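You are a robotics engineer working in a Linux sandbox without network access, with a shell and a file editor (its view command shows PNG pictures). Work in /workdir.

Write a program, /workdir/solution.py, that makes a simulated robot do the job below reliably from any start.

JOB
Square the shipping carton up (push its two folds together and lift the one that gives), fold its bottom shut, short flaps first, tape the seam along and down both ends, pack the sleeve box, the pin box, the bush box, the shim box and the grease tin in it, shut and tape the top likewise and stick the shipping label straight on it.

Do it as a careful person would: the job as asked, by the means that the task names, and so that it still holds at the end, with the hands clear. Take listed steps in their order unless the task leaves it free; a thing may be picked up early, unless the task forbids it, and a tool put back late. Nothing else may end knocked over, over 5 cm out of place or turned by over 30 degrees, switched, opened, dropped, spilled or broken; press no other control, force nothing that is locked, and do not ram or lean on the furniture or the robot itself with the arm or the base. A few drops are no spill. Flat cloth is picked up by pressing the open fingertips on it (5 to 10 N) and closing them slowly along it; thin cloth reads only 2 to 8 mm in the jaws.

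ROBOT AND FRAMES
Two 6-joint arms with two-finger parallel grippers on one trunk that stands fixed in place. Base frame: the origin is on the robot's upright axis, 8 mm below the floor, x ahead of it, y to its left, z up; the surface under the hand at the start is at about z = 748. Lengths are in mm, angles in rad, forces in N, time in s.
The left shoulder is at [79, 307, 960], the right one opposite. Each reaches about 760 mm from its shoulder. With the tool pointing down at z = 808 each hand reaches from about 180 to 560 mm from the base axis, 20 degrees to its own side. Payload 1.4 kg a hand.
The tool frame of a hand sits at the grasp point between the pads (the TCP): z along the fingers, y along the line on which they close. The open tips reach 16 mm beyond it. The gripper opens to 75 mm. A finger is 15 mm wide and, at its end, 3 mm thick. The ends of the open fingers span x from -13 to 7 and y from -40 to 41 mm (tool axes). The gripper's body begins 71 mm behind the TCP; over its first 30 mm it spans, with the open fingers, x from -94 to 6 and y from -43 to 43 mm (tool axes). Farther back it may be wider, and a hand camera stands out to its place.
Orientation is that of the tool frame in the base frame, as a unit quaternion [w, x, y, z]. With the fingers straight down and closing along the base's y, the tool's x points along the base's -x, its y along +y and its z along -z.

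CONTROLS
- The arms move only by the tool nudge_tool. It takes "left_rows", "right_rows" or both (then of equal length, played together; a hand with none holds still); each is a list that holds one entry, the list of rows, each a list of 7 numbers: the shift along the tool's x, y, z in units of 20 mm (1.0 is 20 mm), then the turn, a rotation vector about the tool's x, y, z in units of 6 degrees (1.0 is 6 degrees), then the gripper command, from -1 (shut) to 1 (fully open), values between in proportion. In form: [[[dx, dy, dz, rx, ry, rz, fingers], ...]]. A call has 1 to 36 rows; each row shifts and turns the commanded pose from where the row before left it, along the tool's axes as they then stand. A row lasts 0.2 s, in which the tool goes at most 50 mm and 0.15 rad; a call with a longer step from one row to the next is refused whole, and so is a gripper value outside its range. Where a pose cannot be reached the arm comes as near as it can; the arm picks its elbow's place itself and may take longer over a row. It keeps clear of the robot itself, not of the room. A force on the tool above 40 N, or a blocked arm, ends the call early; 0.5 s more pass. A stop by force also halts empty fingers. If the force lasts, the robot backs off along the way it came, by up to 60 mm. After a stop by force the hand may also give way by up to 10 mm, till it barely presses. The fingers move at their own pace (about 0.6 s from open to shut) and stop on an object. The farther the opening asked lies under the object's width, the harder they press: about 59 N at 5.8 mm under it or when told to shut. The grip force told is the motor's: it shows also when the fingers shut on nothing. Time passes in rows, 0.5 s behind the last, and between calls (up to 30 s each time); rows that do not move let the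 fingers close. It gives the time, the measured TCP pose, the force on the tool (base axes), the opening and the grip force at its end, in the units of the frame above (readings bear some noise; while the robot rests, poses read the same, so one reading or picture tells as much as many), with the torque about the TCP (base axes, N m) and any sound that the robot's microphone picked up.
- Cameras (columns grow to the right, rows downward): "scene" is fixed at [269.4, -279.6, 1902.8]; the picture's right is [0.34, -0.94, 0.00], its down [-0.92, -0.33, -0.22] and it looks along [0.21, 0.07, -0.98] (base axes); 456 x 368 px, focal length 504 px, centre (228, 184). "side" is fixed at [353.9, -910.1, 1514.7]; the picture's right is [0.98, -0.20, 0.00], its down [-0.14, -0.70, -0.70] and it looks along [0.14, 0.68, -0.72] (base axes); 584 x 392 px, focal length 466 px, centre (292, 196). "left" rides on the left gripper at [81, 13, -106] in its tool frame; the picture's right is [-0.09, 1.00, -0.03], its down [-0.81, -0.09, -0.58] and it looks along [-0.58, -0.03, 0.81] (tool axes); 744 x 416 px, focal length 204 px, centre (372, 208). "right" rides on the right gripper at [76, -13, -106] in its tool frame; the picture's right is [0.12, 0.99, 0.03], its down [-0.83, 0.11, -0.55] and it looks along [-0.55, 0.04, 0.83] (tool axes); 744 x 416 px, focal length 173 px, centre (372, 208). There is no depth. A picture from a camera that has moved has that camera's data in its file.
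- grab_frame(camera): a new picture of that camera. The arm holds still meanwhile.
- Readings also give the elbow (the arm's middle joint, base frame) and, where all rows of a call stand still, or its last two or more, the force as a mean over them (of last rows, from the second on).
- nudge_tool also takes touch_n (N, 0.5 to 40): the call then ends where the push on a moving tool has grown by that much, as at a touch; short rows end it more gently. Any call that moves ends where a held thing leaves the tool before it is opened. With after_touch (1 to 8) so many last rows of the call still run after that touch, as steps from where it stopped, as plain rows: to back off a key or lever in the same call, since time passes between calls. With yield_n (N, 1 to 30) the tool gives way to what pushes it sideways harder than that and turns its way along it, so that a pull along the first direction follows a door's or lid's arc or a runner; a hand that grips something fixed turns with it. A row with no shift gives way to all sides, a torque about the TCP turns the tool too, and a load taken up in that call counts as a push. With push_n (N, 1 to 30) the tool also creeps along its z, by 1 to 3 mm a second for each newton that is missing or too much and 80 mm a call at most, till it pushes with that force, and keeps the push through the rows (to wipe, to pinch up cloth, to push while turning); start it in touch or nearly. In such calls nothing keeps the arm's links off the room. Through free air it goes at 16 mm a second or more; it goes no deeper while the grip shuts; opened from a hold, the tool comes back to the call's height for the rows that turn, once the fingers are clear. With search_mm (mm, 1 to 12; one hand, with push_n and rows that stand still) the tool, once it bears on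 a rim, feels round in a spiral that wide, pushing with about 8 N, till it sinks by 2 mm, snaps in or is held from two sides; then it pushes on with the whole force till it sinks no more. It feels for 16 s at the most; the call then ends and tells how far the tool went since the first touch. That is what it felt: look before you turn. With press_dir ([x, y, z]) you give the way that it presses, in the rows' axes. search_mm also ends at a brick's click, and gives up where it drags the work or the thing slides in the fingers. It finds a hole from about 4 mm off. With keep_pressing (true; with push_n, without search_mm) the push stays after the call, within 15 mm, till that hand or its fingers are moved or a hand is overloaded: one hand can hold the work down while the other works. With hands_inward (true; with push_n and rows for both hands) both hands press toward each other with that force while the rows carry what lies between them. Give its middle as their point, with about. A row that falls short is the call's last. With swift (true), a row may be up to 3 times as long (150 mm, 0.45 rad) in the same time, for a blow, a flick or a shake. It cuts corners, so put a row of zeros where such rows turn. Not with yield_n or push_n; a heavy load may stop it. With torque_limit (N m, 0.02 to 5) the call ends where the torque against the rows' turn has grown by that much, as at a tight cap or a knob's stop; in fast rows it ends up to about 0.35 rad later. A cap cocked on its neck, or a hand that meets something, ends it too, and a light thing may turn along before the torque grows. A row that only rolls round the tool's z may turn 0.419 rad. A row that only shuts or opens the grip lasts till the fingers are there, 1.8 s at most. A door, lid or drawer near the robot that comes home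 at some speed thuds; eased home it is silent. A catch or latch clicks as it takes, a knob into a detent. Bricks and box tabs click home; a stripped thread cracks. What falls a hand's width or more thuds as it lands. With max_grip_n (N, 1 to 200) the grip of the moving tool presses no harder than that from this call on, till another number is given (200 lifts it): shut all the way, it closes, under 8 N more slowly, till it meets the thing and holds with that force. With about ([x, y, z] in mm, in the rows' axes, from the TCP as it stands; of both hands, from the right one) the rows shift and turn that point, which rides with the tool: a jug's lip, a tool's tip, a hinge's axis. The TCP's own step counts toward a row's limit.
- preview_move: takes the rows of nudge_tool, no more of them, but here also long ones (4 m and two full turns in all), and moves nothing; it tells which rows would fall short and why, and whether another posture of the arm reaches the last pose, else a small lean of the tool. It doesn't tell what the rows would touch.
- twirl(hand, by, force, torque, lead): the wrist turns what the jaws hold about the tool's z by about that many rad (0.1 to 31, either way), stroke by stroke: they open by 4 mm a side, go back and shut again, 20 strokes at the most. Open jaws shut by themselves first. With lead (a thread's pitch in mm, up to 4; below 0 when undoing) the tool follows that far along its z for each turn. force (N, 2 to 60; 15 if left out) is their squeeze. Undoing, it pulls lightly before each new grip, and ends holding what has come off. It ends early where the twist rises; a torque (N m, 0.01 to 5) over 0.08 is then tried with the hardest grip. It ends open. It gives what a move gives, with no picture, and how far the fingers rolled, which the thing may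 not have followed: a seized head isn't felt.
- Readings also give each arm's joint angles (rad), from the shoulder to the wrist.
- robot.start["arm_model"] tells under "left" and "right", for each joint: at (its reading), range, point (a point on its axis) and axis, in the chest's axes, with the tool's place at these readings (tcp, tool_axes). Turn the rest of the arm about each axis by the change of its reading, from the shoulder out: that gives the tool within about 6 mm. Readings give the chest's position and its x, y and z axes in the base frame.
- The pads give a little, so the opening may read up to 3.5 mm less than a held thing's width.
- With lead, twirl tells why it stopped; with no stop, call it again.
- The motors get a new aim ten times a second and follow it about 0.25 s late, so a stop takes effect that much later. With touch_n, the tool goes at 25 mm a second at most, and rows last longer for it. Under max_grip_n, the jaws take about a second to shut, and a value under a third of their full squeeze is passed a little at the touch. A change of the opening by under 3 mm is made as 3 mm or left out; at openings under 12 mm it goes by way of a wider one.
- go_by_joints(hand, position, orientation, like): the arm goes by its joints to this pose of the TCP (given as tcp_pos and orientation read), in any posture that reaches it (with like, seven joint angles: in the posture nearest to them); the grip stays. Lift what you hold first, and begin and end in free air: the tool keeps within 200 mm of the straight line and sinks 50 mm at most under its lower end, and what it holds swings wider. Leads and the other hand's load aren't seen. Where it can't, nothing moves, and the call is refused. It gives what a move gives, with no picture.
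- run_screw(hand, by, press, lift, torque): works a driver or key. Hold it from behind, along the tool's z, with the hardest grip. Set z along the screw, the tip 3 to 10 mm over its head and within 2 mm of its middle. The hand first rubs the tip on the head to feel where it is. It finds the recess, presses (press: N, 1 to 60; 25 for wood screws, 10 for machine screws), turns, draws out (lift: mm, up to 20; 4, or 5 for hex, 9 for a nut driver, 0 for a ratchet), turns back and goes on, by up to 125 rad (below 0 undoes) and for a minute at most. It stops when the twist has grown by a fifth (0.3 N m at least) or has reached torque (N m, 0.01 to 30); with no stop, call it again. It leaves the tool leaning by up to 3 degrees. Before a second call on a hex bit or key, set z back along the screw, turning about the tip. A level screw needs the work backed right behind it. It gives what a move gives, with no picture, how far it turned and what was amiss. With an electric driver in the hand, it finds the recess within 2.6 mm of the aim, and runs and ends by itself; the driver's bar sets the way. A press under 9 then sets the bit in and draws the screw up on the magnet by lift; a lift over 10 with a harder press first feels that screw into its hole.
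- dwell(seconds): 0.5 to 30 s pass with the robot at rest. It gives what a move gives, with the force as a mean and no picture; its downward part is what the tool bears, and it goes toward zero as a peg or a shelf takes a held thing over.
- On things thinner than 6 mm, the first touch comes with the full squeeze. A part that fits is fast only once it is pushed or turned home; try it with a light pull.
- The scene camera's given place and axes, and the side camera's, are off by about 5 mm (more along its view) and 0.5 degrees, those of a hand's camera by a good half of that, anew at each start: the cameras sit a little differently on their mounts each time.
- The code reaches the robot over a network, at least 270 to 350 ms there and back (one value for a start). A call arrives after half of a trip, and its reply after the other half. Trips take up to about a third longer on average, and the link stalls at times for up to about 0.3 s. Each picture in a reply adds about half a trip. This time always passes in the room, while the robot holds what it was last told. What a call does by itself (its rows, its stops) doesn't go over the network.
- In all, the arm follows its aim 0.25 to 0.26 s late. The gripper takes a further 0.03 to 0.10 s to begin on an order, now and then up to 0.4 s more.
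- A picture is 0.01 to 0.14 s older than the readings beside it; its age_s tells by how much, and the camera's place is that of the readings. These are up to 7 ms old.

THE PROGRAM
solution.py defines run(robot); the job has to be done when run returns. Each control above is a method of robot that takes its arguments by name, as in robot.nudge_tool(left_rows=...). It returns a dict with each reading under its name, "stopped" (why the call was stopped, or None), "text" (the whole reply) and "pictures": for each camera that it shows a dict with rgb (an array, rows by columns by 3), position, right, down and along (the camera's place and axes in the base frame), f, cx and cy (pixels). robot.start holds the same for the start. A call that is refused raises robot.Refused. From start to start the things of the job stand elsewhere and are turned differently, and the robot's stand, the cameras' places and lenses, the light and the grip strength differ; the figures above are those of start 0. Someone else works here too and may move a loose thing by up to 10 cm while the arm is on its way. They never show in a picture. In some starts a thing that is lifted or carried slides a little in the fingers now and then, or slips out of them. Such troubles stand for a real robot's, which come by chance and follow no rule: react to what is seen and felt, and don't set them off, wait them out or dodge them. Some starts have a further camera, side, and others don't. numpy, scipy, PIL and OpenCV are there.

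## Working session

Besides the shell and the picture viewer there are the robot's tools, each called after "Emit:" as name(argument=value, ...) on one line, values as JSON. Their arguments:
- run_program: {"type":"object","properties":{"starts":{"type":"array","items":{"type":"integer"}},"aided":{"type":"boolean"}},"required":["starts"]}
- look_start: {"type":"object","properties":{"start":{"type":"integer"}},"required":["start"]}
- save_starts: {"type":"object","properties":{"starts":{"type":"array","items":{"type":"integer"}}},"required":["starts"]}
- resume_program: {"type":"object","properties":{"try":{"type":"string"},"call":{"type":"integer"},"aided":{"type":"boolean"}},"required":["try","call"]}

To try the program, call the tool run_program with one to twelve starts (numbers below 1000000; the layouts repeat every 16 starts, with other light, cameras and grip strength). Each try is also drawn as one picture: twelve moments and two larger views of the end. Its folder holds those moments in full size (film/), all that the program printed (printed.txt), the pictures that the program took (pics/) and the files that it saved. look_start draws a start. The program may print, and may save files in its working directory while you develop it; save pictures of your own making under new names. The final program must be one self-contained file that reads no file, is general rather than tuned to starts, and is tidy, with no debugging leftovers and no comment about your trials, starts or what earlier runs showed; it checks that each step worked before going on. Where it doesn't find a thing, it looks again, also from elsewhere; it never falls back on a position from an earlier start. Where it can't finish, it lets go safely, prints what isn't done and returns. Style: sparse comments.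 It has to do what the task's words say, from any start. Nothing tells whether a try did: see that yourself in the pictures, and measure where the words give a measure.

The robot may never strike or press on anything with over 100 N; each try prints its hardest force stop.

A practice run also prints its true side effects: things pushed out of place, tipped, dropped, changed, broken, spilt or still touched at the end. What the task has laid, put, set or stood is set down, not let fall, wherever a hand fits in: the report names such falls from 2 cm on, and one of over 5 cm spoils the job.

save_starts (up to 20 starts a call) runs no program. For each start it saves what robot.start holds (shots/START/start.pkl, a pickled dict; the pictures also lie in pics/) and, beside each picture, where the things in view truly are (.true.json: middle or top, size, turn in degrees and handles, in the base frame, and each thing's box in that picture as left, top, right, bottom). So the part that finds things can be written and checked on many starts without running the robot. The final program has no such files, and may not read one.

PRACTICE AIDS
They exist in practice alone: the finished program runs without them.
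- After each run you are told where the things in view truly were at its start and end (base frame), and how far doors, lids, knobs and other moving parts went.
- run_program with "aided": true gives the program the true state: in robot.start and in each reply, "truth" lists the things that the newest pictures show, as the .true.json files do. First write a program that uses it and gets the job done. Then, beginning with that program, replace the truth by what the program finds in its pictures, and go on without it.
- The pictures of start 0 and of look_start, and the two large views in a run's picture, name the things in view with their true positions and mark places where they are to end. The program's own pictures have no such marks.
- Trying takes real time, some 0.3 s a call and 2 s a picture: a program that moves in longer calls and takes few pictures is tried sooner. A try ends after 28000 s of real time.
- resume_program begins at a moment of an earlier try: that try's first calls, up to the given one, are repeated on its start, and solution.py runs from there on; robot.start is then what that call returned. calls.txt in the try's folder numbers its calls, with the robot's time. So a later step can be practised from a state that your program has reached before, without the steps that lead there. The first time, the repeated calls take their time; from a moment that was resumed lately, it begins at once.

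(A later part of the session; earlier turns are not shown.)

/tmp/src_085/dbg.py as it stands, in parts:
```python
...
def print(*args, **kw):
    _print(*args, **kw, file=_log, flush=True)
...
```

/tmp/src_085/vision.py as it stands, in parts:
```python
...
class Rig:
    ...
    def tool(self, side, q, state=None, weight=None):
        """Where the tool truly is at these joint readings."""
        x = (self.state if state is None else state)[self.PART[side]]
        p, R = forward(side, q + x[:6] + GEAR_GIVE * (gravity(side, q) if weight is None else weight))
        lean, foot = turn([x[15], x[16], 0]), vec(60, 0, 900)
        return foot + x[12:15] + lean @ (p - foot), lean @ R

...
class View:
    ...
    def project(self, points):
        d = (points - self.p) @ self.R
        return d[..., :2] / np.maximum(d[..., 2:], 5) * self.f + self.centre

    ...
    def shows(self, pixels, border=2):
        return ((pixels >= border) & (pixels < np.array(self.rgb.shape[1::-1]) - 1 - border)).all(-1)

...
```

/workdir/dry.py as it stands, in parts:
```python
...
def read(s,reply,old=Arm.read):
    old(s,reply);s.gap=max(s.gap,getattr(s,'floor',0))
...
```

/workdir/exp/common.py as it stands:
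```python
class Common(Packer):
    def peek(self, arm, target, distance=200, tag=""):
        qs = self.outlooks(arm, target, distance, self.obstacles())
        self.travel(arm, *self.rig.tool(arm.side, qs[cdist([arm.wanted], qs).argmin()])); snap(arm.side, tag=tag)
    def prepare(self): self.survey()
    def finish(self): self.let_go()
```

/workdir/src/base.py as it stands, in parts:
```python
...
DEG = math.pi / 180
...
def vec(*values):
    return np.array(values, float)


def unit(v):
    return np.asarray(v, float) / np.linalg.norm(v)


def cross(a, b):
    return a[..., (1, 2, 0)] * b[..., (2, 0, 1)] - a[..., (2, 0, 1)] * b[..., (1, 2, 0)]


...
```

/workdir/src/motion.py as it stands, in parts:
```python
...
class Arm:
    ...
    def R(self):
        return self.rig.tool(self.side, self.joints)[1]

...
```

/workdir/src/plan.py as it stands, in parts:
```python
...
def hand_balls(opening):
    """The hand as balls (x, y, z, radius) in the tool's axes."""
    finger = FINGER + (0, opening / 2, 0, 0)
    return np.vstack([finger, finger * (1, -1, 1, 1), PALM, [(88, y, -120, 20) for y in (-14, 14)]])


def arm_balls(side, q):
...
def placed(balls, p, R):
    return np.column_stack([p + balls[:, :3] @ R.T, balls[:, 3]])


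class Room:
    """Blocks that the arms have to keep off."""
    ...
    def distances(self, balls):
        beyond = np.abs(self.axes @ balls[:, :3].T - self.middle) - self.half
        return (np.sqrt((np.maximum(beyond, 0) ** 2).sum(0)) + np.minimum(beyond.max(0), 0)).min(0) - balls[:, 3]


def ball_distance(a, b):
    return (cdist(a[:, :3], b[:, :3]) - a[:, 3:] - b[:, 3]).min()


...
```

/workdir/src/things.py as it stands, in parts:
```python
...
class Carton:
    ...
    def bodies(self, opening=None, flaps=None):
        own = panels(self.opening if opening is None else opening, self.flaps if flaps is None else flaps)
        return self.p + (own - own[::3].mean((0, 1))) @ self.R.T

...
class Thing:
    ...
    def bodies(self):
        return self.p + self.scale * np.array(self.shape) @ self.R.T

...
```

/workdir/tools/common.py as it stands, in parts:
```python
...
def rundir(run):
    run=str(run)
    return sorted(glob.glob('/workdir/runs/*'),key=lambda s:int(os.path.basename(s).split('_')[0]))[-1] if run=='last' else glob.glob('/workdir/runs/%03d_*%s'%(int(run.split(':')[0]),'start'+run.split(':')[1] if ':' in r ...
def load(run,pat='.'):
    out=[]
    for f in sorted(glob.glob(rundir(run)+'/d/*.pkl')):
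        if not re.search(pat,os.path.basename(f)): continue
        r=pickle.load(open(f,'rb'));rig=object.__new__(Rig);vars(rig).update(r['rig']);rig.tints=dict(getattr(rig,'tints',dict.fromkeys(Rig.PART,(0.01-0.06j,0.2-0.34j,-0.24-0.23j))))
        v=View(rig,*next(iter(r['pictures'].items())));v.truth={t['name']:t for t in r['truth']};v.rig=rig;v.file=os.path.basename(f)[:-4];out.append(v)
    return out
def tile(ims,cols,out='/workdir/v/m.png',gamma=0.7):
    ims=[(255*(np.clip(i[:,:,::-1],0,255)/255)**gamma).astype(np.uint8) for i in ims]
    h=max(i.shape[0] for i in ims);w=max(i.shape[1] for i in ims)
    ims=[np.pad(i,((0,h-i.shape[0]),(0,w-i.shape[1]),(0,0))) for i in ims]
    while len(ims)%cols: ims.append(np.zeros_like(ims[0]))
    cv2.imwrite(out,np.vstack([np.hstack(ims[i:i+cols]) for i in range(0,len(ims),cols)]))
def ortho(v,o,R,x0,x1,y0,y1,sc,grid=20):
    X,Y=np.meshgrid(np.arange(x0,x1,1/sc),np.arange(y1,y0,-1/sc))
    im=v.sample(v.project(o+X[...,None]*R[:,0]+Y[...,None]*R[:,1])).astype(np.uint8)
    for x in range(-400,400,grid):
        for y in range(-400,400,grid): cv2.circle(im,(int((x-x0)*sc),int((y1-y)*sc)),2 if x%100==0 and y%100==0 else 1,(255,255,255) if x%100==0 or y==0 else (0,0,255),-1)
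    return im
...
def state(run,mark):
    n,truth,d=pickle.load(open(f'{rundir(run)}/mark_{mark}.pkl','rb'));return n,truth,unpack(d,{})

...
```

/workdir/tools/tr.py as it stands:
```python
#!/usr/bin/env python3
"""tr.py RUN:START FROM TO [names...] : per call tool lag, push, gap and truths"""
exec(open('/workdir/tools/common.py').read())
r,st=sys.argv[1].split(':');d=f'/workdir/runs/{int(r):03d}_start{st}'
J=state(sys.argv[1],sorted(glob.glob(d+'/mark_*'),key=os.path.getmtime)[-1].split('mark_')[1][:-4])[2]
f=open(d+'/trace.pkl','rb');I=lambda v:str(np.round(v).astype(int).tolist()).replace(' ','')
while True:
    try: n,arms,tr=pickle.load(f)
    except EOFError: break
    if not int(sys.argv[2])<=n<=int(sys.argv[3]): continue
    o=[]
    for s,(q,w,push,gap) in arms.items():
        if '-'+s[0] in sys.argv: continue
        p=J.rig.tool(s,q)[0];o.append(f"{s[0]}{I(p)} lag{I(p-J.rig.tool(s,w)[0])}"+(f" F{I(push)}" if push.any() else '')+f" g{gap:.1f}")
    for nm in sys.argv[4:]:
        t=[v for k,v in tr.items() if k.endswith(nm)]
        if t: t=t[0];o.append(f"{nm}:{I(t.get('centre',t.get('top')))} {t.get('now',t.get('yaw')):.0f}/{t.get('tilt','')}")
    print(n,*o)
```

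Emit:
resume_program(try="089_start35", call=226, aided=true)

```text
start 35: the program ran to its end; ended at 2424 s after 899 calls; force stops 0; side effects: order gun is still touched; picture: runs/090_start35/film.png
truly, at the start (base frame, mm): shipping carton middle [473.0, -289.0, 747.0], turned -96.0 degrees; sleeve box middle [374.0, -108.0, 758.0], turned 51.0 degrees; shipping carton inside top [432.0, -285.0, 824.0], turned -96.0 degrees; pin box middle [400.0, 45.0, 758.0], turned 171.0 degrees; bush box middle [559.0, 116.0, 760.0], turned -34.0 degrees; shim box middle [371.0, 155.0, 757.0], turned -122.0 degrees; grease tin middle [493.0, 13.0, 760.0], turned -44.0 degrees; shipping label middle [621.0, -55.0, 820.0], turned -68.0 degrees; shipping carton left bottom flap middle [395.0, -246.0, 753.0], turned to 0.0 degrees (shut 90.0, open 0.0); shipping carton front bottom flap middle [388.0, -280.0, 747.0], turned to 0.0 degrees (shut 90.0, open 0.0); shipping carton left wall middle [477.0, -254.0, 753.0], turned to 2.0 degrees (shut 90.0, open 0.0); shipping carton back bottom flap middle [373.0, -429.0, 756.0], turned to 0.0 degrees (shut 90.0, open 0.0); shipping carton back wall middle [459.0, -438.0, 756.0], turned to 178.0 degrees (shut 90.0, open 0.0); shipping carton right bottom flap middle [373.0, -465.0, 750.0], turned to -0.0 degrees (shut 90.0, open 0.0); shipping carton left top flap middle [559.0, -262.0, 753.0], turned to 0.0 degrees (shut 90.0, open 0.0); shipping carton front top flap middle [559.0, -297.0, 747.0], turned to 0.0 degrees (shut 90.0, open 0.0)
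truly, at the end (base frame, mm): shipping carton middle [524.0, -212.0, 795.0], turned -48.0 degrees; sleeve box middle [440.0, -241.0, 765.0], turned 130.0 degrees; shipping carton inside top [467.0, -263.0, 753.0], turned -48.0 degrees; pin box middle [514.0, -311.0, 765.0], turned 133.0 degrees; bush box middle [427.0, -223.0, 793.0], turned -50.0 degrees; shim box middle [514.0, -302.0, 791.0], turned -50.0 degrees; grease tin middle [463.0, -267.0, 793.0], turned -8.0 degrees; shipping label middle [621.0, -55.0, 820.0], turned -68.0 degrees; red tape gun middle [324.0, -95.0, 942.0], turned -67.0 degrees; shipping carton front top flap middle [496.0, -237.0, 843.0], turned to 90.3 degrees (shut 90.0, open 0.0); shipping carton left top flap middle [419.0, -209.0, 839.0], turned to 90.0 degrees (shut 90.0, open 0.0); shipping carton back top flap middle [439.0, -290.0, 843.0], turned to 90.2 degrees (shut 90.0, open 0.0); shipping carton left wall middle [393.0, -180.0, 795.0], turned to 89.1 degrees (shut 90.0, open 0.0); shipping carton right top flap middle [516.0, -319.0, 839.0], turned to 90.0 degrees (shut 90.0, open 0.0); shipping carton left bottom flap middle [419.0, -209.0, 751.0], turned to 89.7 degrees (shut 90.0, open 0.0); shipping carton front bottom flap middle [496.0, -237.0, 747.0], turned to 90.0 degrees (shut 90.0, open 0.0)
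truly, parts that move: shipping carton left bottom flap turns from 90 (shut) to 0 (open) degrees: 0 at the start, 0 to 152.9 on the way, 89.7 at the end; shipping carton front bottom flap turns from 90 (shut) to 0 (open) degrees: 0 at the start, 0 to 90.3 on the way, 90 at the end; shipping carton left wall turns from 90 (shut) to 0 (open) degrees: 2 at the start, 2 to 92.4 on the way, 89.1 at the end; shipping carton back bottom flap turns from 90 (shut) to 0 (open) degrees: 0 at the start, -0.9 to 90.4 on the way, 90 at the end; shipping carton back wall turns from 90 (shut) to 0 (open) degrees: 178 at the start, 45 to 178 on the way, 90.9 at the end; shipping carton right bottom flap turns from 90 (shut) to 0 (open) degrees: -0 at the start, -0 to 151 on the way, 89.7 at the end; shipping carton left top flap turns from 90 (shut) to 0 (open) degrees: 0 at the start, -1.5 to 104.4 on the way, 90 at the end; shipping carton front top flap turns from 90 (shut) to 0 (open) degrees: 0 at the start, -1.1 to 90.3 on the way, 90.3 at the end
```

```bash
cd /workdir; ./ls_ 90 | cut -c1-900; ./lg 90 35 | sed -n '1,14p' | cut -c1-150;  ./lg 90 35 | sed -n '/== shut2/,$p' | cut -c1-170 | grep -v "^  (" | head -60
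```

```text
#### 090_start35 seal_bottom@322...............(snap) turn_over@445 MISSED the bush box has moved STOP 679 stopped in row 7 (right hand): the held thing left the tool; the commanded pose is now the measured one MISSED the shim box has slipped out of the fingers pack@715(thud) shut2@809 MISSED the tape has not run out whole MISSED the tape has not run out whole MISSED the tape has not run out whole MISSED the tape has not run out whole MISSED the tape has not run out whole FAIL seal_top ['seal_top:2115', 'repeat:1286'] Failure(Missed('the tape has not run out whole')) fail@1125.(snap).(snap)................(snap).(snap).(snap)..............(snap).(snap)...............(snap).(snap).(snap).................(snap).(snap)...............(snap).(snap) 
#### 090_start35
move the carton [75.   0.  26.1 58.2 37.   0.   0. ] 0.64 
w=88.2 in [467, -265, 916, -46] tilt 90 [-1.8 -1.   7.3] [-3.4  4.1 -2.4]
watch [ 450.4 -281.4  871.5] [-1.6  0.5] 1.3 88.2 [50. 92. 52. 89.] [0.79, 0.76, 0.76] w=88.3 in [466, -264, 911, -47] tilt 90
move the tape gun [  34.2 -132.7   -0.   -48.1    3.8 -125.7  180. ] 0.9 
  hover 0.44 [2.4 0.9 0. ]
  down [-3.5  4.1 -2.6]
  took -0.2 [ 4.6 -2.9  3.5] [25.  11.7 20.7] tilt 1
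  seat [-3.2 -2.8  2.3] 0.37
  put [ 2.1 -9.3 19.8]
take the tape gun [180.] 1.0 
  hover 0.69 [ 9.7 -2.4  0. ]
  down [-5.2  1.1 -0.1]
  took -0.2 [-0.1 -0.4  0.5] [-28.   10.6  24.4] tilt 0
== shut2 call 809 t 1722 
move the carton [75.   0.  27.  46.4 26.6  0.   0.5] 0.6 0.60 1l ball[88, -14, -120]@[321, 8, 776] | 0.60 2l ball[88, -14, -120]@[384, 80, 776] | 0.60 3l ball[88, -14, -1
w=89.1 in [466, -262, 753, -48] tilt 90 [-1.8  1.6  0.1] [-6.4  5.  -3.5]
watch [ 450.6 -278.1  797. ] [-1.4  3.8] -0.5 89.1 [49. 87. 51. 87.] [0.92, 0.89, 0.89] w=89.1 in [467, -263, 753, -48] tilt 90
take the tape gun [180.] 1.0 
  hover 0.63 [4.2 1.5 0. ]
  down [-1.7 -0.2 -2.3]
  took -0.2 [ 0.5 -0.3 -4.8] [-22.3   9.9  24.1] tilt 1
tape the seam [ 65.  -16.5  53.6  50.   48.5 -40.   61.2 -22.1] 0.64 
  seat [-1.2  0.1  1.3] 0.76
  on [-120.1  -48.2   -0.5]  in [467, -263, 753, -48] tilt 90 ['heard: rip, snap, rip']
  over [-76.8  20.9   0.9]  in [467, -263, 753, -48] tilt 90 []
  top [-77.   11.1  -0.6]  in [467, -263, 753, -48] tilt 90 ['heard: rip']
  105 [104.7  12.3  -0.1]  in [467, -263, 753, -48] tilt 90 ['heard: rip']
  112 [123.2  -4.2  -1.6]  in [467, -263, 753, -48] tilt 90 []
  119 [129.5  -7.3  -2.8]  in [467, -263, 753, -48] tilt 90 []
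  126 [135.4  -1.   -0.6]  in [467, -263, 753, -48] tilt 90 []
  off [137.9 -15.4   1.3]  in [467, -263, 753, -48] tilt 90 []
  cut [243.6 -47.4   4.8]  in [467, -263, 753, -48] tilt 90 ['heard: snap']
MISSED the tape has not run out whole
move the tape gun [31.  0.  0.  0.  0.  0.] 0.92 
  seat [-6.4 -3.2  0.3] 0.39
  put [-4.4 -2.8  1.4]
watch [ 449.8 -277.1  797. ] [-0.8  1. ] -0.1 89.2 [49. 87. 51. 87.] [0.67, 0.64] w=89.1 in [467, -263, 753, -48] tilt 90
take the tape gun [180.] 1.0 
  hover 0.69 [-0.9 -1.3  0. ]
  down [-0.9 -0.1 -1.3]
  took -0.2 [-0.1 -0.1 -4.4] [-22.9  10.9  24.5] tilt 1
tape the seam [ 51.2 -20.   54.3  46.9  46.8 -46.2  66.5 -14.6] 0.66 
  seat [-1.9  1.   2.6] 0.72
  on [-121.1  -47.    -1.1]  in [467, -263, 753, -48] tilt 90 ['heard: rip, snap, rip']
  over [-76.7  22.2   2.2]  in [467, -263, 753, -48] tilt 90 []
  top [-76.3  11.6  -0.5]  in [467, -263, 753, -48] tilt 90 ['heard: rip']
  105 [103.7  12.4  -0.3]  in [467, -263, 753, -48] tilt 90 ['heard: rip']
  112 [122.7  -3.4  -0.3]  in [467, -263, 753, -48] tilt 90 []
  119 [129.7  -6.8  -0.3]  in [467, -263, 753, -48] tilt 90 []
  126 [135.1  -0.7   2.7]  in [467, -263, 753, -48] tilt 90 []
  off [138.8 -15.8   1.3]  in [467, -263, 753, -48] tilt 90 []
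  cut [244.6 -48.8   5.6]  in [467, -263, 753, -48] tilt 90 ['heard: snap, rip, snap']
MISSED the tape has not run out whole
move the tape gun [31.  0.  0.  0.  0.  0.] 0.92 
  seat [-1.3 -4.9 -4.1] 0.4
  put [-5.2 -2.1  2.8]
watch [ 450.4 -277.5  797. ] [ 0.6 -0.4] 0.1 89.5 [49. 87. 51. 87.] [0.68, 0.65] w=89.1 in [467, -263, 753, -48] tilt 90
take the tape gun [180.] 1.0 
  hover 0.69 [-0.8  2.4  0. ]
  down [-2.9  1.  -1.7]
  took -0.2 [ 1.1 -0.4 -2.3] [-23.2  13.3  24.3] tilt 0
tape the seam [ 65.  -16.5  53.6  50.   48.5 -40.   61.2 -22.9] 0.65 
  seat [-4.4 -7.1  0.4] 0.72
  on [-119.9  -47.6   -3.5]  in [467, -263, 753, -48] tilt 90 ['heard: rip']
  over [-74.9  21.1   2.6]  in [467, -263, 753, -48] tilt 90 []
  top [-75.1   9.3  -0.6]  in [467, -263, 753, -48] tilt 90 ['heard: rip']
  105 [105.8  10.9   0.5]  in [467, -263, 753, -48] tilt 90 ['heard: rip']
  112 [123.6  -9.4  -2. ]  in [467, -263, 753, -48] tilt 90 []
  119 [131.9  -9.1  -0.1]  in [467, -263, 753, -48] tilt 90 []
  126 [136.2  -5.6   1.1]  in [467, -263, 753, -48] tilt 90 []
  off [139.1 -15.4   0.4]  in [467, -263, 753, -48] tilt 90 []
  cut [245.7 -50.8   5.8]  in [467, -263, 753, -48] tilt 90 ['heard: snap, rip, snap']
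MISSED the tape has not run out whole
```

```bash
cd /workdir && awk '$1>=820 && $1<=935' runs/090_start35/text.txt | grep -o -E "^[0-9]+|heard: [a-z, ]+" | tr '\n' ' ' | sed 's/heard://g'; echo; tools/tr.py 90:35 836 843 gun -l;  tools/tr.py 90:35 860 868 gun -l; tools/tr.py 90:35 254 262 gun -l
```

```text
820 821 822 824 826 828 829 830 831 832 833 834 835 836 837 838 839 840 841 842 843 844 845 846 848 849 850  rip, snap, rip  851  snap, rip, rip  852 853  rip  854 855  rip  856 857 858  rip, rip, rip  859  rip, rip, rip  860  rip, rip  861 862  rip  863 864 865 866 867 868  rip  869  rip  870  rip, snap, rip  871  snap  872 873 874 875 877 878 879 880 881 882 884 886 888 889 890 891 892 893 894 895 896 897 898 899 900 901 902 904 905 906 907 908 909  rip, snap, rip  910  rip  911 912  rip  913 914  rip  915 916 917  rip  918  rip, rip, rip  919  rip, rip  920 921  rip  922 923 924 925 926 927  rip  928  rip  929  rip  930  snap, rip, snap  931 932 933 934 
836 r[435,-634,772] lag[2,-1,1] g59.7 gun:[439,-671,774] -125/0
837 r[434,-635,772] lag[1,-1,1] g21.8 gun:[441,-672,774] -124/0
838 r[434,-634,791] lag[0,0,-5] g21.8 gun:[440,-672,791] -124/1
839 r[434,-634,792] lag[1,0,-4] g21.8 gun:[441,-672,792] -124/1
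840 r[434,-634,792] lag[1,0,-4] g21.8 gun:[441,-672,792] -124/1
841 r[434,-634,792] lag[1,0,-4] g21.8 gun:[441,-672,792] -124/1
842 r[434,-634,792] lag[1,0,-4] g21.8 gun:[441,-672,792] -124/1
843 r[434,-634,792] lag[1,0,-4] g21.8 gun:[441,-672,792] -124/1
860 r[314,-104,1003] lag[-1,-4,-1] F[0,0,-6] g21.8 gun:[354,-137,983] -49/90
861 r[314,-104,1002] lag[-1,-4,-2] F[0,0,-6] g21.8 gun:[353,-137,983] -49/90
862 r[302,-86,996] lag[0,-4,-1] F[0,0,-5] g21.8 gun:[340,-120,979] -49/90
863 r[293,-77,985] lag[-4,-1,-11] F[0,0,-4] g21.8 gun:[329,-110,964] -49/89
864 r[288,-72,981] lag[-5,-1,-16] F[0,0,-3] g21.8 gun:[324,-104,960] -49/87
865 r[284,-66,987] lag[-4,0,-10] F[0,0,-2] g21.8 gun:[320,-99,966] -48/88
866 r[280,-64,970] lag[-1,1,-1] g21.8 gun:[318,-96,951] -48/90
867 r[285,-69,974] lag[-1,3,2] g21.8 gun:[322,-99,953] -47/90
868 r[286,-75,969] lag[-1,-4,-2] F[3,-4,0] g21.8 gun:[323,-105,953] -48/89
255 r[421,-644,806] lag[2,-10,21] g21.4 gun:[441,-672,774] -126/0
256 r[421,-643,805] lag[2,-9,20] g21.4 gun:[441,-672,774] -126/0
257 r[423,-642,809] lag[2,1,4] g21.4 gun:[441,-672,774] -126/0
258 r[423,-642,809] lag[2,1,4] g60.5 gun:[441,-672,774] -126/0
259 r[417,-637,846] lag[-4,6,-1] g60.5 gun:[441,-672,774] -126/0
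260 r[417,-631,820] lag[-3,1,-1] g60.5 gun:[441,-672,774] -126/0
262 r[427,-634,794] lag[-3,1,-1] g60.5 gun:[441,-672,774] -126/0
```

View /workdir/runs/090_start35/film.png

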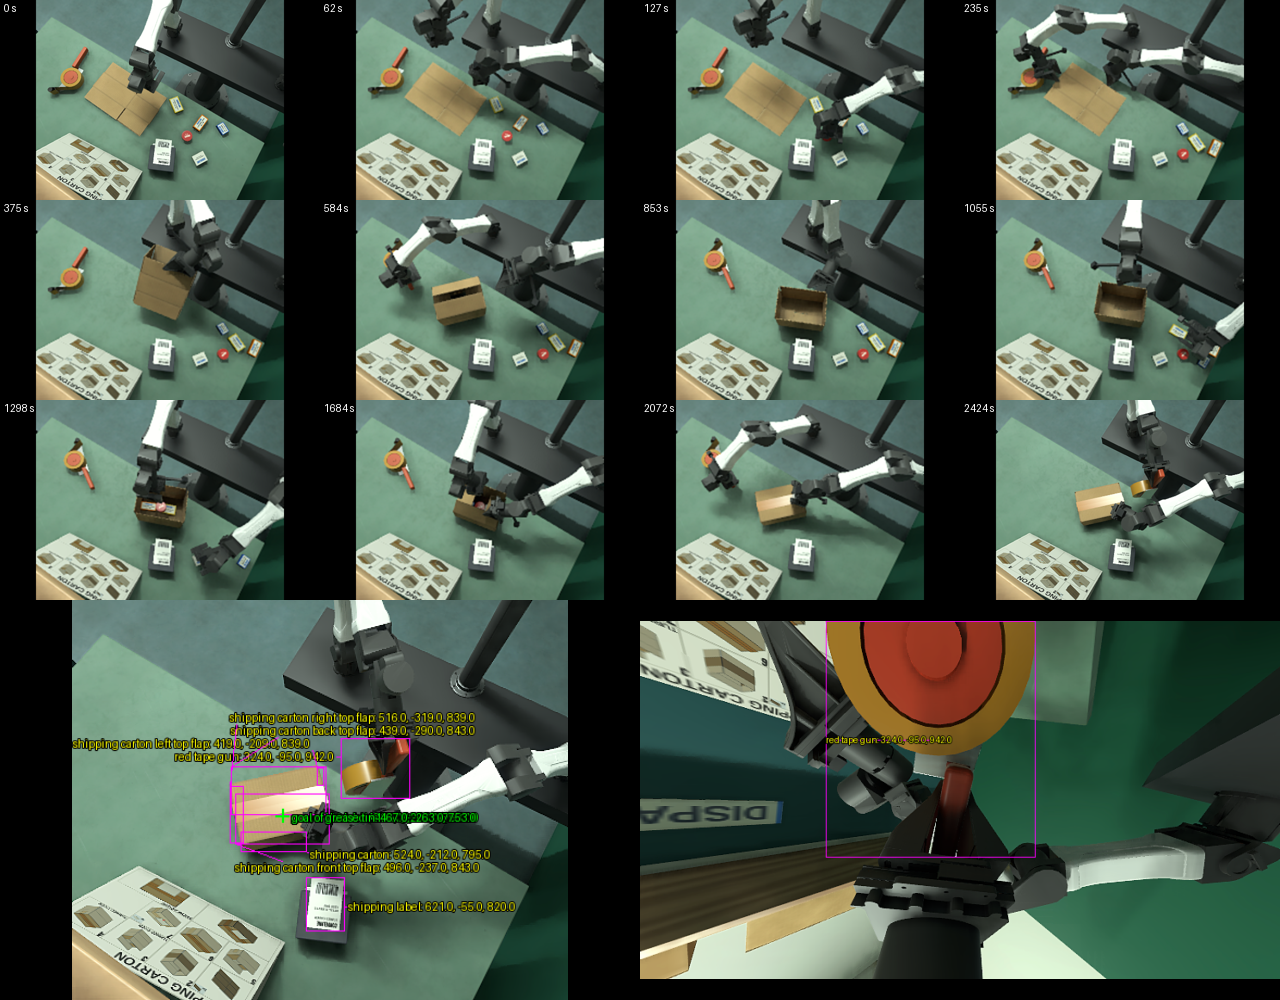

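```bash
cd /workdir && ls v/ | head -40; python3 - <<'E'
exec(open('/workdir/tools/common.py').read())
best=[]
for r in ('89:37','90:35','86:34','88:33'):
    n,T,J=state(r,'shut2')
    L=J.leaflet
    o=L.p;R=np.column_stack([L.R[:,0],L.R@unit(vec(0,152,264)),L.R@unit(vec(0,-264,152))])
    for v in load(r):
        for k,c in enumerate((o+R@vec(-100,130,0),o+R@vec(100,130,0))):
            px=v.project(c);d=(c-v.p)@v.R[:,2]
            if d>50 and v.shows(px,60):
                a=np.cross(np.r_[v.project(c+R[:,0])-px,0],np.r_[v.project(c+R[:,1])-px,0])[2]
                im=ortho(v,o,R,-213+213*k,213*k,0,305,2,grid=1000)
                best.append((abs(a)*(im.mean(2)>90).mean()**3,k,im))
tile([max([b for b in best if b[1]==k],key=lambda b:b[0])[2] for k in (0,1)],2,gamma=1)
E
grep -h -E "^  (on|\(126, -(49|57)\))" runs/08[0-9]*/log.txt | sed -E 's/ +in \[.*tilt [0-9]+//' | tr -s ' ' | tr '\n' ';'
```

```text
all_scene.png
all_side.png
cal.pkl
cal2.pkl
db.pkl
m.png
m1.png
m2.png
s0_left.png
s0_right.png
s0_scene.png
s0_side.png
 on [-120.6 -56. -1.4] []; (126, -57) [124.7 -55.6 0.8] ['heard: rip']; on [-118.5 -53.7 -0.7] []; (126, -57) [122. -56.2 0.1] ['heard: rip']; on [-99.7 -53.8 -1.5] []; on [-119. -54.8 -1.5] []; (126, -57) [122.4 -56.1 0.9] ['heard: rip']; on [-119.7 -45.8 -2.4] ['heard: rip']; (126, -49) [121.8 -48.9 -1. ] ['heard: rip']; on [-119. -55. -2.3] []; (126, -57) [118. -56.4 -1.5] ['heard: rip']; on [-118.5 -47. -1.9] in [462, -200, 743, -50] ['heard: rip']; (126, -49) [118.7 -47.7 -1.1] in [462, -200, 743, -50] ['heard: rip']; on [-118.5 -55.8 -1.1] []; on [-120.2 -54.7 -0.7] []; (126, -57) [118.4 -54.3 -0.5] ['heard: rip']; on [-119.2 -47.7 -4.7] ['heard: rip']; (126, -49) [118.7 -46.7 -3.1] ['heard: rip'];
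```

View /workdir/v/m.png

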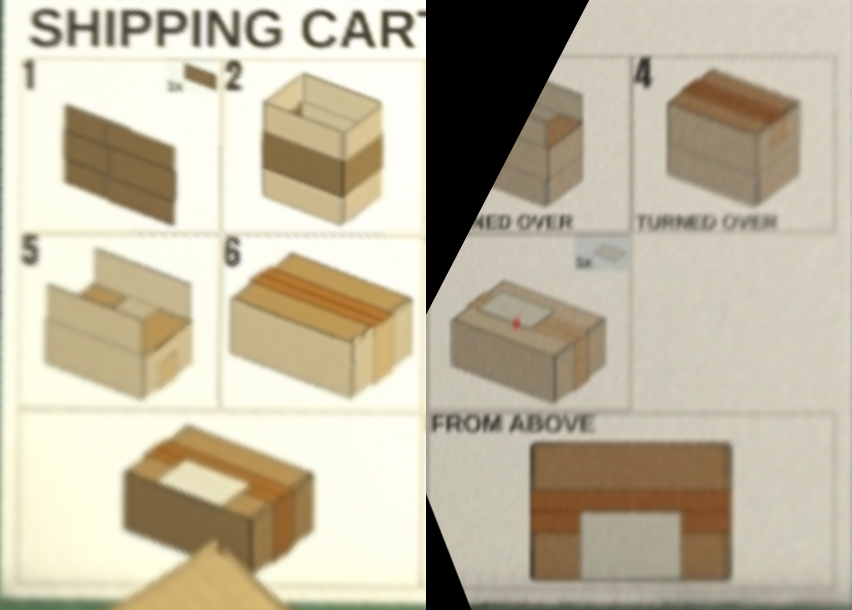

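```bash
cd /workdir && ./lg 90 35 | sed -n '/== turn_over/,/== pack/p' | cut -c1-150 | grep -v -E "hover|down|took" | tail -32; tools/tr.py 90:35 676 681 "shim box"; grep -h "==" runs/090_start35/log.txt | cut -c1-40 | tr '\n' ' '
```

```text
move the grease tin [  37.2  -15.4   -0.1  -72.6 -116.9    7.7  -84.3] 0.88 
  seat [-1.1  0.3  4.7] 0.89
  put [-1.8  1.2  1.4]
take the grease tin [-79.9] 1.0 
  seat [-0.7 -4.2  3.5] 0.73
  put [-1.1 -0.5 -0.8]
  packed 0.56
pack the bush box [ 30.    0.4  -0.1 -12.    5.1] 0.39 0.39 6r ball[-82, 35, -62]@[360, -102, 901] | 0.88 5r ball[-62, 35, -54]@[361, -106, 924] | 0.9
move the bush box [ -20.   158.5    3.6 -102.7    2.4  -11.9  -44.9] 0.59 0.59 8 value | 0.69 9l J3 | 0.88 6l J6
MISSED the bush box has moved
  bush box [561.1  99.2 137.8] 0.55 0.73 0.930
move the bush box [  33.7    1.6    0.1 -125.7   -9.6  -78.  -180. ] 0.88 
  seat [1.6 0.8 0.7] 0.27
  put [-1.6 -0.1  0.3]
take the bush box [0.] 0.97 
  seat [1.7 0.7 1. ] 0.85
  put [0.3 1.7 0.1]
  packed 0.63
pack the shim box [30.  -0.3 -0.3  9.6  6.2] 0.4 0.40 6r ball[-82, 35, -62]@[478, -262, 899] | 0.83 0 value | 0.90 5r ball[88, -14, -120]@[385, -113, 
move the shim box [  48.   161.8    0.   -55.  -116.1   58.5  106.8] 0.91 
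  seat [ 1.2 -2.1  1.5] 0.7
  put [-3.2  1.2  2. ]
take the shim box [16.1] 0.94 
STOP 679 stopped in row 7 (right hand): the held thing left the tool; the commanded pose is now the measured one
MISSED the shim box has slipped out of the fingers
  shim box [422.4 148.3  58.2] 0.60 0.79 0.944
pack the shim box [30.  -1.  -0.3 12.   4.8] 0.4 0.40 6r ball[-82, 35, -62]@[478, -261, 900] | 0.83 0 value | 0.87 5r ball[-62, 35, -54]@[477, -258, 9
take the shim box [0.] 1.0 
  seat [-7.8 10.  27. ] 0.63
  put [ 5.9  1.6 11.3]
  packed 0.73
== pack call 715 t 1501 (thud)
676 l[266,431,1000] lag[-4,1,0] g63.2 r[429,178,770] lag[-1,0,-2] g63.2 shim box:[419,191,757] 51/0
677 l[266,431,1000] lag[-4,1,0] g63.2 r[430,178,769] lag[1,1,-3] g40.6 shim box:[420,191,757] 50/0
678 l[266,431,1000] lag[-4,1,0] g63.2 r[433,181,803] lag[4,3,6] g40.2 shim box:[420,192,790] 50/0
679 l[266,431,1000] lag[-4,1,0] g63.2 r[451,98,924] lag[17,340,-43] g12.1 shim box:[415,160,757] 60/0
680 l[266,431,1000] lag[0,0,0] g63.2 r[450,98,922] lag[17,340,-44] g0.0 shim box:[415,160,757] 60/0
681 l[266,431,1000] lag[0,0,0] g63.2 r[450,98,923] lag[-1,0,0] g0.0 shim box:[415,160,757] 60/0
== seal_bottom call 322 t 718 .......... == turn_over call 445 t 1011  == pack call 715 t 1501 (thud) == shut2 call 809 t 1722  == fail call 1125 t 2423 .(snap).(snap). 
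```

```bash
cd /workdir && ./lg 90 35 | sed -n '/== seal_bottom/,/== turn_over/p' | cut -c1-190; ./lg 90 35 | sed -n '/== pack/,/== shut2/p' | cut -c1-170 | grep -v "^  [0-9]"
```

```text
== seal_bottom call 322 t 718 ...............(snap)
move the carton [80.   0.  11.3 43.6 26.4  0.   0.3] 0.96 
w=87.4 in [450, -181, 912, -78] tilt 90 [-6.5 -1.5  2.8] [-4.4  6.1  0.3]
watch [ 437.4 -198.4  871.5] [-2.6  1.6] 1.3 88.1 [90. 90. 89. 90.] [0.8, 0.77, 0.77] w=87.4 in [450, -182, 911, -78] tilt 90
move the carton [78.  44.8  0.  19.9 45.9 51.9  0.3] 0.95 
w=87.4 in [520, -163, 826, -76] tilt 179 [-6.2 -0.3  1.3] [-3.5  5.4  1.1]
watch [ 467.5 -190.3  825.7] [-3.5  2.7] 2.5 87.7 [ 2. -0.  4.  0.] [0.87, 0.84, 0.61] w=87.4 in [522, -162, 824, -76] tilt 180
stand the carton up [-20.4 -22.4] 0.91 
w=87.4 in [548, -154, 818, -76] tilt 154 [0.5 1.8 0.3] 2.7
w=87.4 in [409, -181, 830, -71] tilt 127 [0.7 0.4 3.2] 2.3
w=87.4 in [427, -161, 753, -66] tilt 90 [-0.5  1.4  4.5] 15.6
watch [ 451.8 -176.4  826.5] [31.8  8.6] 2.9 96.1 [-1. -8.  4.  1.] [0.5, 0.39, 0.5] w=87.4 in [426, -161, 753, -66] tilt 90
stand the carton up [-32.6 -25.4] 0.66 
w=87.4 in [466, -142, 753, -75] tilt 90 [ 0.7  0.7 -0.1] 0.0
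w=87.4 in [466, -142, 753, -75] tilt 90 [-0.1  0.9  2.3] 0.0
w=87.4 in [468, -140, 753, -76] tilt 90 [0.9 3.1 6.8] 16.0
watch [ 498.2 -161.5  827.5] [78.2 23.5] -3.2 97.0 [-1. -8.  4.  2.] [0.54, 0.53, 0.63] w=87.4 in [466, -143, 753, -75] tilt 90
stand the carton up [-15.7 -17.8] 0.98 
w=87.4 in [479, -152, 793, -68] tilt 57 [ 1.3 -0.8  7.5] 0.0
w=87.4 in [450, -163, 753, -67] tilt 90 [-0.1 -0.2 -0.1] 0.0
w=87.4 in [450, -163, 753, -67] tilt 90 [0.5 1.6 0.4] 16.0
watch [ 454.5 -176.6  797. ] [34.5  8.4] 6.2 87.8 [-1. -0.  1.  0.] [0.61, 0.56, 0.52] w=87.4 in [465, -158, 753, -64] tilt 90
move the shim box [ 15.7 180.    0.4 110.6 149.5 114.1] 0.81 
  hover 0.76 [ 1.  -2.3  0. ]
  down [-3.7  2.5 -2.5]
  took -1.1 [-0.8  1.3  0. ] [ 9.4  6.6 10. ] tilt 0
  seat [ 2.5 -5.3 -0.4] 0.92
  put [-2.5 -0.7 -1.8]
move the carton [75.   0.  27.  44.8 46.6 27.9  0.3] 0.6 0.60 0l ball[88, -14, -120]@[324, 67, 776] | 0.60 1l ball[88, -14, -120]@[327, 65, 776] | 0.60 2l ball[88, -14, -120]@[331, 63, 776]
w=87.4 in [432, -165, 753, -71] tilt 90 [-0.1  0.6  1.6] [-2.7  5.9 -1.7]
watch [ 418.8 -181.6  797. ] [-1.2  3.4] -2.1 87.0 [-1. -0.  1.  0.] [0.78, 0.75, 0.75] w=87.4 in [432, -165, 753, -71] tilt 90
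== turn_over call 445 t 1011 
== pack call 715 t 1501 (thud)
fold the flaps [ 0.   8.1 32.  60.  14.2 26.4 70.3] 0.94 
watch [ 433.8 -228.5  797. ] [ 15.  -46.9] -0.8 87.2 [-2.  6.  1.  5.] [0.27, 0.47, 0.68] w=87.4 in [450, -211, 753, -73] tilt 90
move the carton [75.   0.  27.  55.2 42.6 24.5  0.3] 0.6 0.60 0l ball[88, -14, -120]@[378, 81, 776] | 0.60 1l ball[88, -14, -120]@[364, 55, 776] | 0.60 2l ball[88, -14, -
w=87.4 in [436, -170, 753, -83] tilt 90 [ 2.5 -4.5  2.4] [-5.   1.2 -3.9]
watch [ 421.6 -188.1  797. ] [ 1.6 -3.1] -1.6 87.1 [-2.  6.  1.  5.] [0.73, 0.68, 0.7] w=87.4 in [436, -170, 753, -83] tilt 90
fold the flaps [ 0.   9.4 31.7 81.4  1.9 25.9 85.7] 0.9 
watch [ 424.2 -184.3  797. ] [2.6 3.8] 0.4 87.8 [-1. 55. -0. 61.] [0.91, 0.88, 0.63] w=87.4 in [436, -170, 753, -83] tilt 90
fold the flaps [10.4 34.4 62.5 63.9 -9.1 29.2  9.7] 0.87 
hold the short flaps down [-55.6  -1.9 -15.4  -7. ] 0.37 0.37 0r ball[-65, -34, -81]@[373, -241, 848] | 0.37 1r ball[-65, 34, -81]@[438, -244, 906] | 0.76 0r link
bar [-2.6  1.2 -3.8] ltf=100.4 rtf=? ftf=-1.1 ktf=0.3 in [436, -170, 753, -83] tilt 90
away ltf=88.5 rtf=82.7 ftf=38.4 ktf=0.3 in [436, -170, 753, -83] tilt 90
watch [ 426.2 -185.8  797. ] [ 1.9 -1.4] 1.3 89.2 [49. 87. 51. 87.] [0.94, 0.92, 0.43] w=89.1 in [439, -172, 753, -82] tilt 90
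== shut2 call 809 t 1722 
```

```bash
cd /workdir && ./lg 90 35 | sed -n '/== pack/,/^watch/p' | cut -c1-120 | head -9; ls runs/090_start35/d | sed -n '9,24p' | tr '\n' ' '; tools/tr.py 90:35 716 726 | cut -c1-130; ./mont.py 90:35 '03[6-9]' 2 0.7
```

```text
== pack call 715 t 1501 (thud)
fold the flaps [ 0.   8.1 32.  60.  14.2 26.4 70.3] 0.94 
  12 [13.1 35.7] [3.7 1.7] ltf=10.7 rtf=-0.3 ftf=-1.1 ktf=0.9 in [433, -169, 753, -72] tilt 90
  27 [28.  39.3] [3.6 1.5] ltf=10.6 rtf=-0.3 ftf=-1.1 ktf=0.9 in [438, -182, 753, -72] tilt 90
  44 [46.6 55.2] [3.4 1.5] ltf=9.8 rtf=-0.3 ftf=-1.1 ktf=0.9 in [442, -192, 753, -72] tilt 90
  66 [72.3 73.4] [2.9 1.5] ltf=12.0 rtf=-0.3 ftf=-1.1 ktf=0.9 in [447, -205, 753, -73] tilt 90
  95 [101.6 100.4] [2.3 1.5] ltf=15.3 rtf=-0.3 ftf=-1.1 ktf=0.9 in [450, -211, 753, -73] tilt 90
  102 [103.2 106.8] [2.2 1.5] ltf=15.4 rtf=-0.3 ftf=-1.1 ktf=0.9 in [450, -211, 753, -73] tilt 90
watch [ 433.8 -228.5  797. ] [ 15.  -46.9] -0.8 87.2 [-2.  6.  1.  5.] [0.27, 0.47, 0.68] w=87.4 in [450, -211, 753, -73
0322_left.pkl 0337_right.pkl 0339_left.pkl 0355_right.pkl 0357_left.pkl 0369_right.pkl 0371_left.pkl 0387_right.pkl 0389_left.pkl 0404_right.pkl 0406_left.pkl 0408_left.pkl 0419_left.pkl 0443_right.pkl 0445_left.pkl 0448_left.pkl 716 l[267,430,1002] lag[-3,0,2] g63.2 r[269,-432,1000] lag[-1,-2,0] g49.1
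717 l[367,-46,918] lag[-3,-3,-1] g0.0 r[269,-432,1000] lag[-1,-2,0] g49.1
718 l[367,-46,918] lag[-3,-3,-1] g0.0 r[465,-326,921] lag[2,-6,2] g0.0
719 l[373,-53,914] lag[-1,1,-2] g0.0 r[463,-319,925] lag[3,-9,9] g0.0
720 l[374,-54,916] lag[0,0,0] g0.0 r[462,-318,924] lag[3,-9,8] g0.0
721 l[374,-54,916] lag[0,0,0] g0.0 r[462,-318,923] lag[3,-9,7] g0.0
722 l[374,-54,916] lag[0,0,0] g0.0 r[462,-318,922] lag[3,-9,6] g0.0
723 l[374,-54,916] lag[0,0,0] g0.0 r[461,-318,922] lag[2,-9,6] g0.0
724 l[377,-58,912] lag[0,3,-2] g0.0 r[460,-312,927] lag[4,-10,13] g0.0
725 l[381,-77,911] lag[0,-1,-1] F[1,-3,-1] g0.0 r[440,-262,922] lag[-11,24,9] F[-1,3,-1] g0.0
726 l[383,-88,900] lag[-3,2,-8] F[1,-3,-2] g0.0 r[441,-259,911] lag[-6,14,2] F[0,1,-1] g0.0
/workdir/runs/090_start35 4
```

View /workdir/v/m.png

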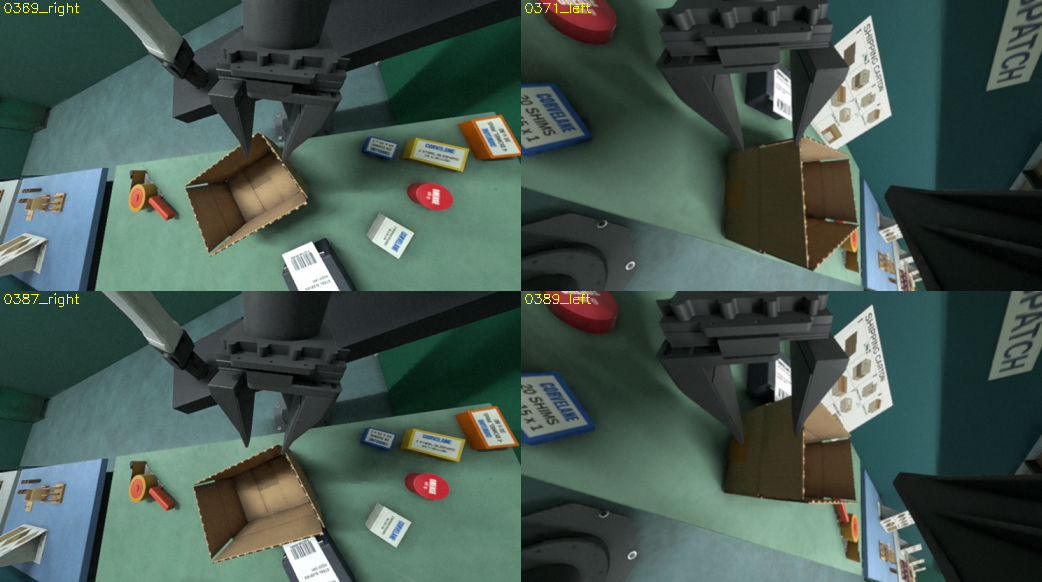

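```bash
cd /workdir && cat > tools/jl.py <<'E'
#!/usr/bin/env python3
"""jl.py RUN:START FROM TO side : wanted - joints and command - joints (mrad)"""
exec(open('/workdir/tools/common.py').read())
import ast
d=rundir(sys.argv[1]);s={'l':'left','r':'right'}[sys.argv[4]];f=open(d+'/trace.pkl','rb')
L={int(l.split()[0]):ast.literal_eval(l.split(' LAG ')[1]) for l in open(d+'/text.txt')}
while True:
    try: n,arms,tr=pickle.load(f)
    except EOFError: break
    if int(sys.argv[2])<=n<=int(sys.argv[3]): print(n,np.round(1000*(arms[s][1]-arms[s][0])).astype(int).tolist(),L[n][s=='right'],arms[s][0].round(2).tolist() if n==int(sys.argv[2]) else '')
E
chmod +x tools/jl.py; tools/jl.py 90:35 718 726 r;  ./lg 90 35 | sed -n '/== pack/,/== shut2/p' | grep -A7 "9.4 31.7" | cut -c1-100;  tools/tr.py 90:35 752 762 | cut -c1-130
```

```text
718 [10, 7, 0, 10, -10, 11] [15, 26, -12, 2, -21, 2] [-0.14, 0.46, 1.48, 1.08, 1.04, -1.74]
719 [18, 19, 8, 7, -10, -9] [23, 0, 20, -13, -21, 9] 
720 [15, 18, 5, 9, -15, -9] [38, 32, 24, 15, -36, 0] 
721 [15, 16, 5, 9, -15, -9] [40, 48, 29, 24, -51, 0] 
722 [15, 16, 3, 9, -15, -7] [40, 64, 32, 33, -59, 2] 
723 [15, 7, 14, -4, -15, -6] [40, 71, 45, 30, -59, 3] 
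724 [17, 27, 13, -1, -17, 1] [37, 17, 36, -14, -60, 14] 
725 [-24, 23, -10, -40, 87, -13] [3, 10, 11, -7, -15, 3] 
726 [-6, 0, -4, -20, 68, -1] [7, -14, 13, -11, 13, 11] 
fold the flaps [ 0.   9.4 31.7 81.4  1.9 25.9 85.7] 0.9 
  12 [13.8 20.6] [3.6 3. ] ltf=16.6 rtf=21.2 ftf=-1.1 ktf=0.9 in [436, -170, 753, -83] tilt 90
  28 [27.8 32.1] [3.6 2.6] ltf=29.6 rtf=31.4 ftf=-1.1 ktf=0.9 in [436, -170, 753, -83] tilt 90
  44 [44.7 45.4] [3.6 2.6] ltf=43.9 rtf=43.9 ftf=-1.1 ktf=0.9 in [436, -170, 753, -83] tilt 90
  64 [66.1 62.1] [3.4 2.7] ltf=62.5 rtf=58.0 ftf=-1.1 ktf=0.8 in [436, -170, 753, -83] tilt 90
  85 [90.5 83. ] [2.9 2.9] ltf=89.7 rtf=80.1 ftf=-1.1 ktf=0.4 in [436, -170, 753, -83] tilt 90
  102 [105.3 103.4] [2.6 2.8] ltf=104.4 rtf=104.0 ftf=-1.1 ktf=0.4 in [436, -170, 753, -83] tilt 90
watch [ 424.2 -184.3  797. ] [2.6 3.8] 0.4 87.8 [-1. 55. -0. 61.] [0.91, 0.88, 0.63] w=87.4 in [436,
752 l[384,47,938] lag[-2,0,-2] g50.3 r[372,-216,992] lag[1,0,-4] g0.0
754 l[384,47,938] lag[-2,0,-2] g50.3 r[272,-431,1002] lag[2,-1,2] g0.0
755 l[399,-43,917] lag[-2,0,-1] g0.0 r[272,-431,1002] lag[2,-1,2] g0.0
756 l[399,-43,917] lag[-2,0,-1] g0.0 r[438,-333,918] lag[-1,0,-2] g0.0
757 l[401,-55,914] lag[-2,-1,-2] g0.0 r[438,-321,913] lag[0,0,-4] g0.0
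758 l[403,-54,916] lag[0,0,0] g0.0 r[436,-321,917] lag[-2,0,0] g0.0
759 l[403,-54,916] lag[0,0,0] g0.0 r[434,-320,915] lag[-4,1,-1] g0.0
760 l[403,-54,916] lag[0,0,0] g0.0 r[438,-321,917] lag[0,0,0] g0.0
761 l[401,-60,911] lag[-2,2,-3] g0.0 r[436,-315,911] lag[-1,-2,-3] g0.0
762 l[404,-79,912] lag[-2,-2,-1] F[0,-4,-1] g0.0 r[431,-290,910] lag[-4,8,-3] F[0,4,-1] g0.0
```

```bash
cd /workdir && python3 - <<'E'
exec(open('/workdir/tools/common.py').read())
n,T,J=state('90:35','pack');f=open(rundir('90:35')+'/trace.pkl','rb')
print(J.carton.p,J.carton.seam*100,J.carton.flaps/DEG, J.carton.opening/DEG)
while True:
    n,arms,tr=pickle.load(f)
    if n in(445,711,714,717,718,720,723,724):
        q=arms['right'][0];p,R=J.rig.tool('right',q);own=hand_balls(0);h=placed(own,p,R);d=Room(J.carton.bodies()).distances(h)
        print(n,p,d.min().round(1),own[d.argmin()],'cam',(p+R@vec(88,0,-120)).round(),[(k[16:],v.get('centre',v.get('top')),v.get('now',v.get('yaw'))) for k,v in tr.items() if 'inside' in k or 'right top' in k or 'left top' in k])
        ql=arms['left'][0];print('   arms',ball_distance(np.vstack([h,arm_balls('right',q)]),np.vstack([placed(own,*J.rig.tool('left',ql)),arm_balls('left',ql)])).round())
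    if n>724: break
print([(k,v['centre'],v['yaw'],v.get('tilt')) for k,v in T.items() if 'box' in k or 'tin' in k or 'gun' in k])
E
grep -E '^(718|72[0-4]) ' runs/090_start35/text.txt | cut -c1-200 | sed 's/LAG.*//'
```

```text
[ 418.8 -181.6  797. ] [ 27.5 -96.2   0. ] [[90.4 90.  93.6 90. ]
 [-0.8 -0.3  0.6  0.2]] 86.98135568367597
711 [ 441.9 -238.5  810.5] -20.9 [ -44.    0. -105.   31.] cam [ 413. -149.  926.] [('inside', [430.0, -163.0, 753.0], -72.0), ('right top flap', [476.0, -304.0, 858.0], -61.2)]
   arms 499.0
714 [ 432.4 -251.1  955.3] 42.9 [-5.3  2.1  9.1  2.1] cam [ 401. -164. 1072.] [('inside', [430.0, -163.0, 753.0], -72.0), ('right top flap', [472.0, -293.0, 871.0], -34.0), ('left top flap', [397.0, -58.0, 878.0], -1.5)]
   arms 507.0
717 [ 268.9 -431.8 1000.2] 170.2 [-1.5  1.5 14.   1.5] cam [ 166. -384. 1096.] [('inside', [430.0, -163.0, 753.0], -72.0), ('left top flap', [397.0, -58.0, 878.0], -1.5)]
   arms 307.0
718 [ 465.4 -326.2  921.4] 25.0 [-12.9   3.2  -0.6   3.2] cam [ 455. -461.  984.] [('inside', [431.0, -162.0, 753.0], -72.0), ('left top flap', [397.0, -58.0, 878.0], -1.5), ('right top flap', [474.0, -292.0, 871.0], -34.0)]
   arms 187.0
720 [ 462.1 -318.3  923.7] 17.6 [-9.1  2.6  4.3  2.6] cam [ 448. -452.  987.] [('inside', [431.0, -162.0, 753.0], -72.0), ('left top flap', [397.0, -58.0, 878.0], -1.5), ('right top flap', [472.0, -289.0, 873.0], -28.3)]
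   arms 167.0
723 [ 461.3 -318.2  921.7] 16.6 [-9.1  2.6  4.3  2.6] cam [ 448. -452.  985.] [('inside', [431.0, -162.0, 753.0], -72.0), ('left top flap', [397.0, -58.0, 878.0], -1.5), ('right top flap', [472.0, -289.0, 873.0], -28.4)]
   arms 168.0
724 [ 460.5 -312.1  927.2] 12.6 [-5.3  2.1  9.1  2.1] cam [ 446. -446.  991.] [('inside', [431.0, -162.0, 753.0], -72.0), ('left top flap', [397.0, -60.0, 878.0], 1.2), ('right top flap', [471.0, -286.0, 874.0], -23.1)]
   arms 155.0
[('sleeve box', [418.0, -133.0, 765.0], 107.0, 0), ('pin box', [453.0, -229.0, 765.0], 111.0, 0), ('bush box', [413.0, -111.0, 793.0], -72.0, 0), ('shim box', [457.0, -220.0, 791.0], -72.0, 0), ('grease tin', [429.0, -166.0, 793.0], -31.0, 0), ('red tape gun', [439.0, -671.0, 774.0], -125.0, 0)]
718 time_s: 1513.7 | right joints allow a turn about the tool's z of: [3.84, -0.175] 
720 time_s: 1516.4 | left joints allow a turn about the tool's z of: [2.094, -2.094] | right joints allow a turn about the tool's z of: [3.84, -0.349] 
721 time_s: 1517.6 | right joints allow a turn about the tool's z of: [3.84, -0.349] 
722 time_s: 1518.8 | right joints allow a turn about the tool's z of: [3.84, -0.349] 
723 time_s: 1520.1 | right joints allow a turn about the tool's z of: [3.84, -0.349] 
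724 time_s: 1521.5 | left joints allow a turn about the tool's z of: [2.094, -2.094] | right joints allow a turn about the tool's z of: [3.84, -0.349] 
```

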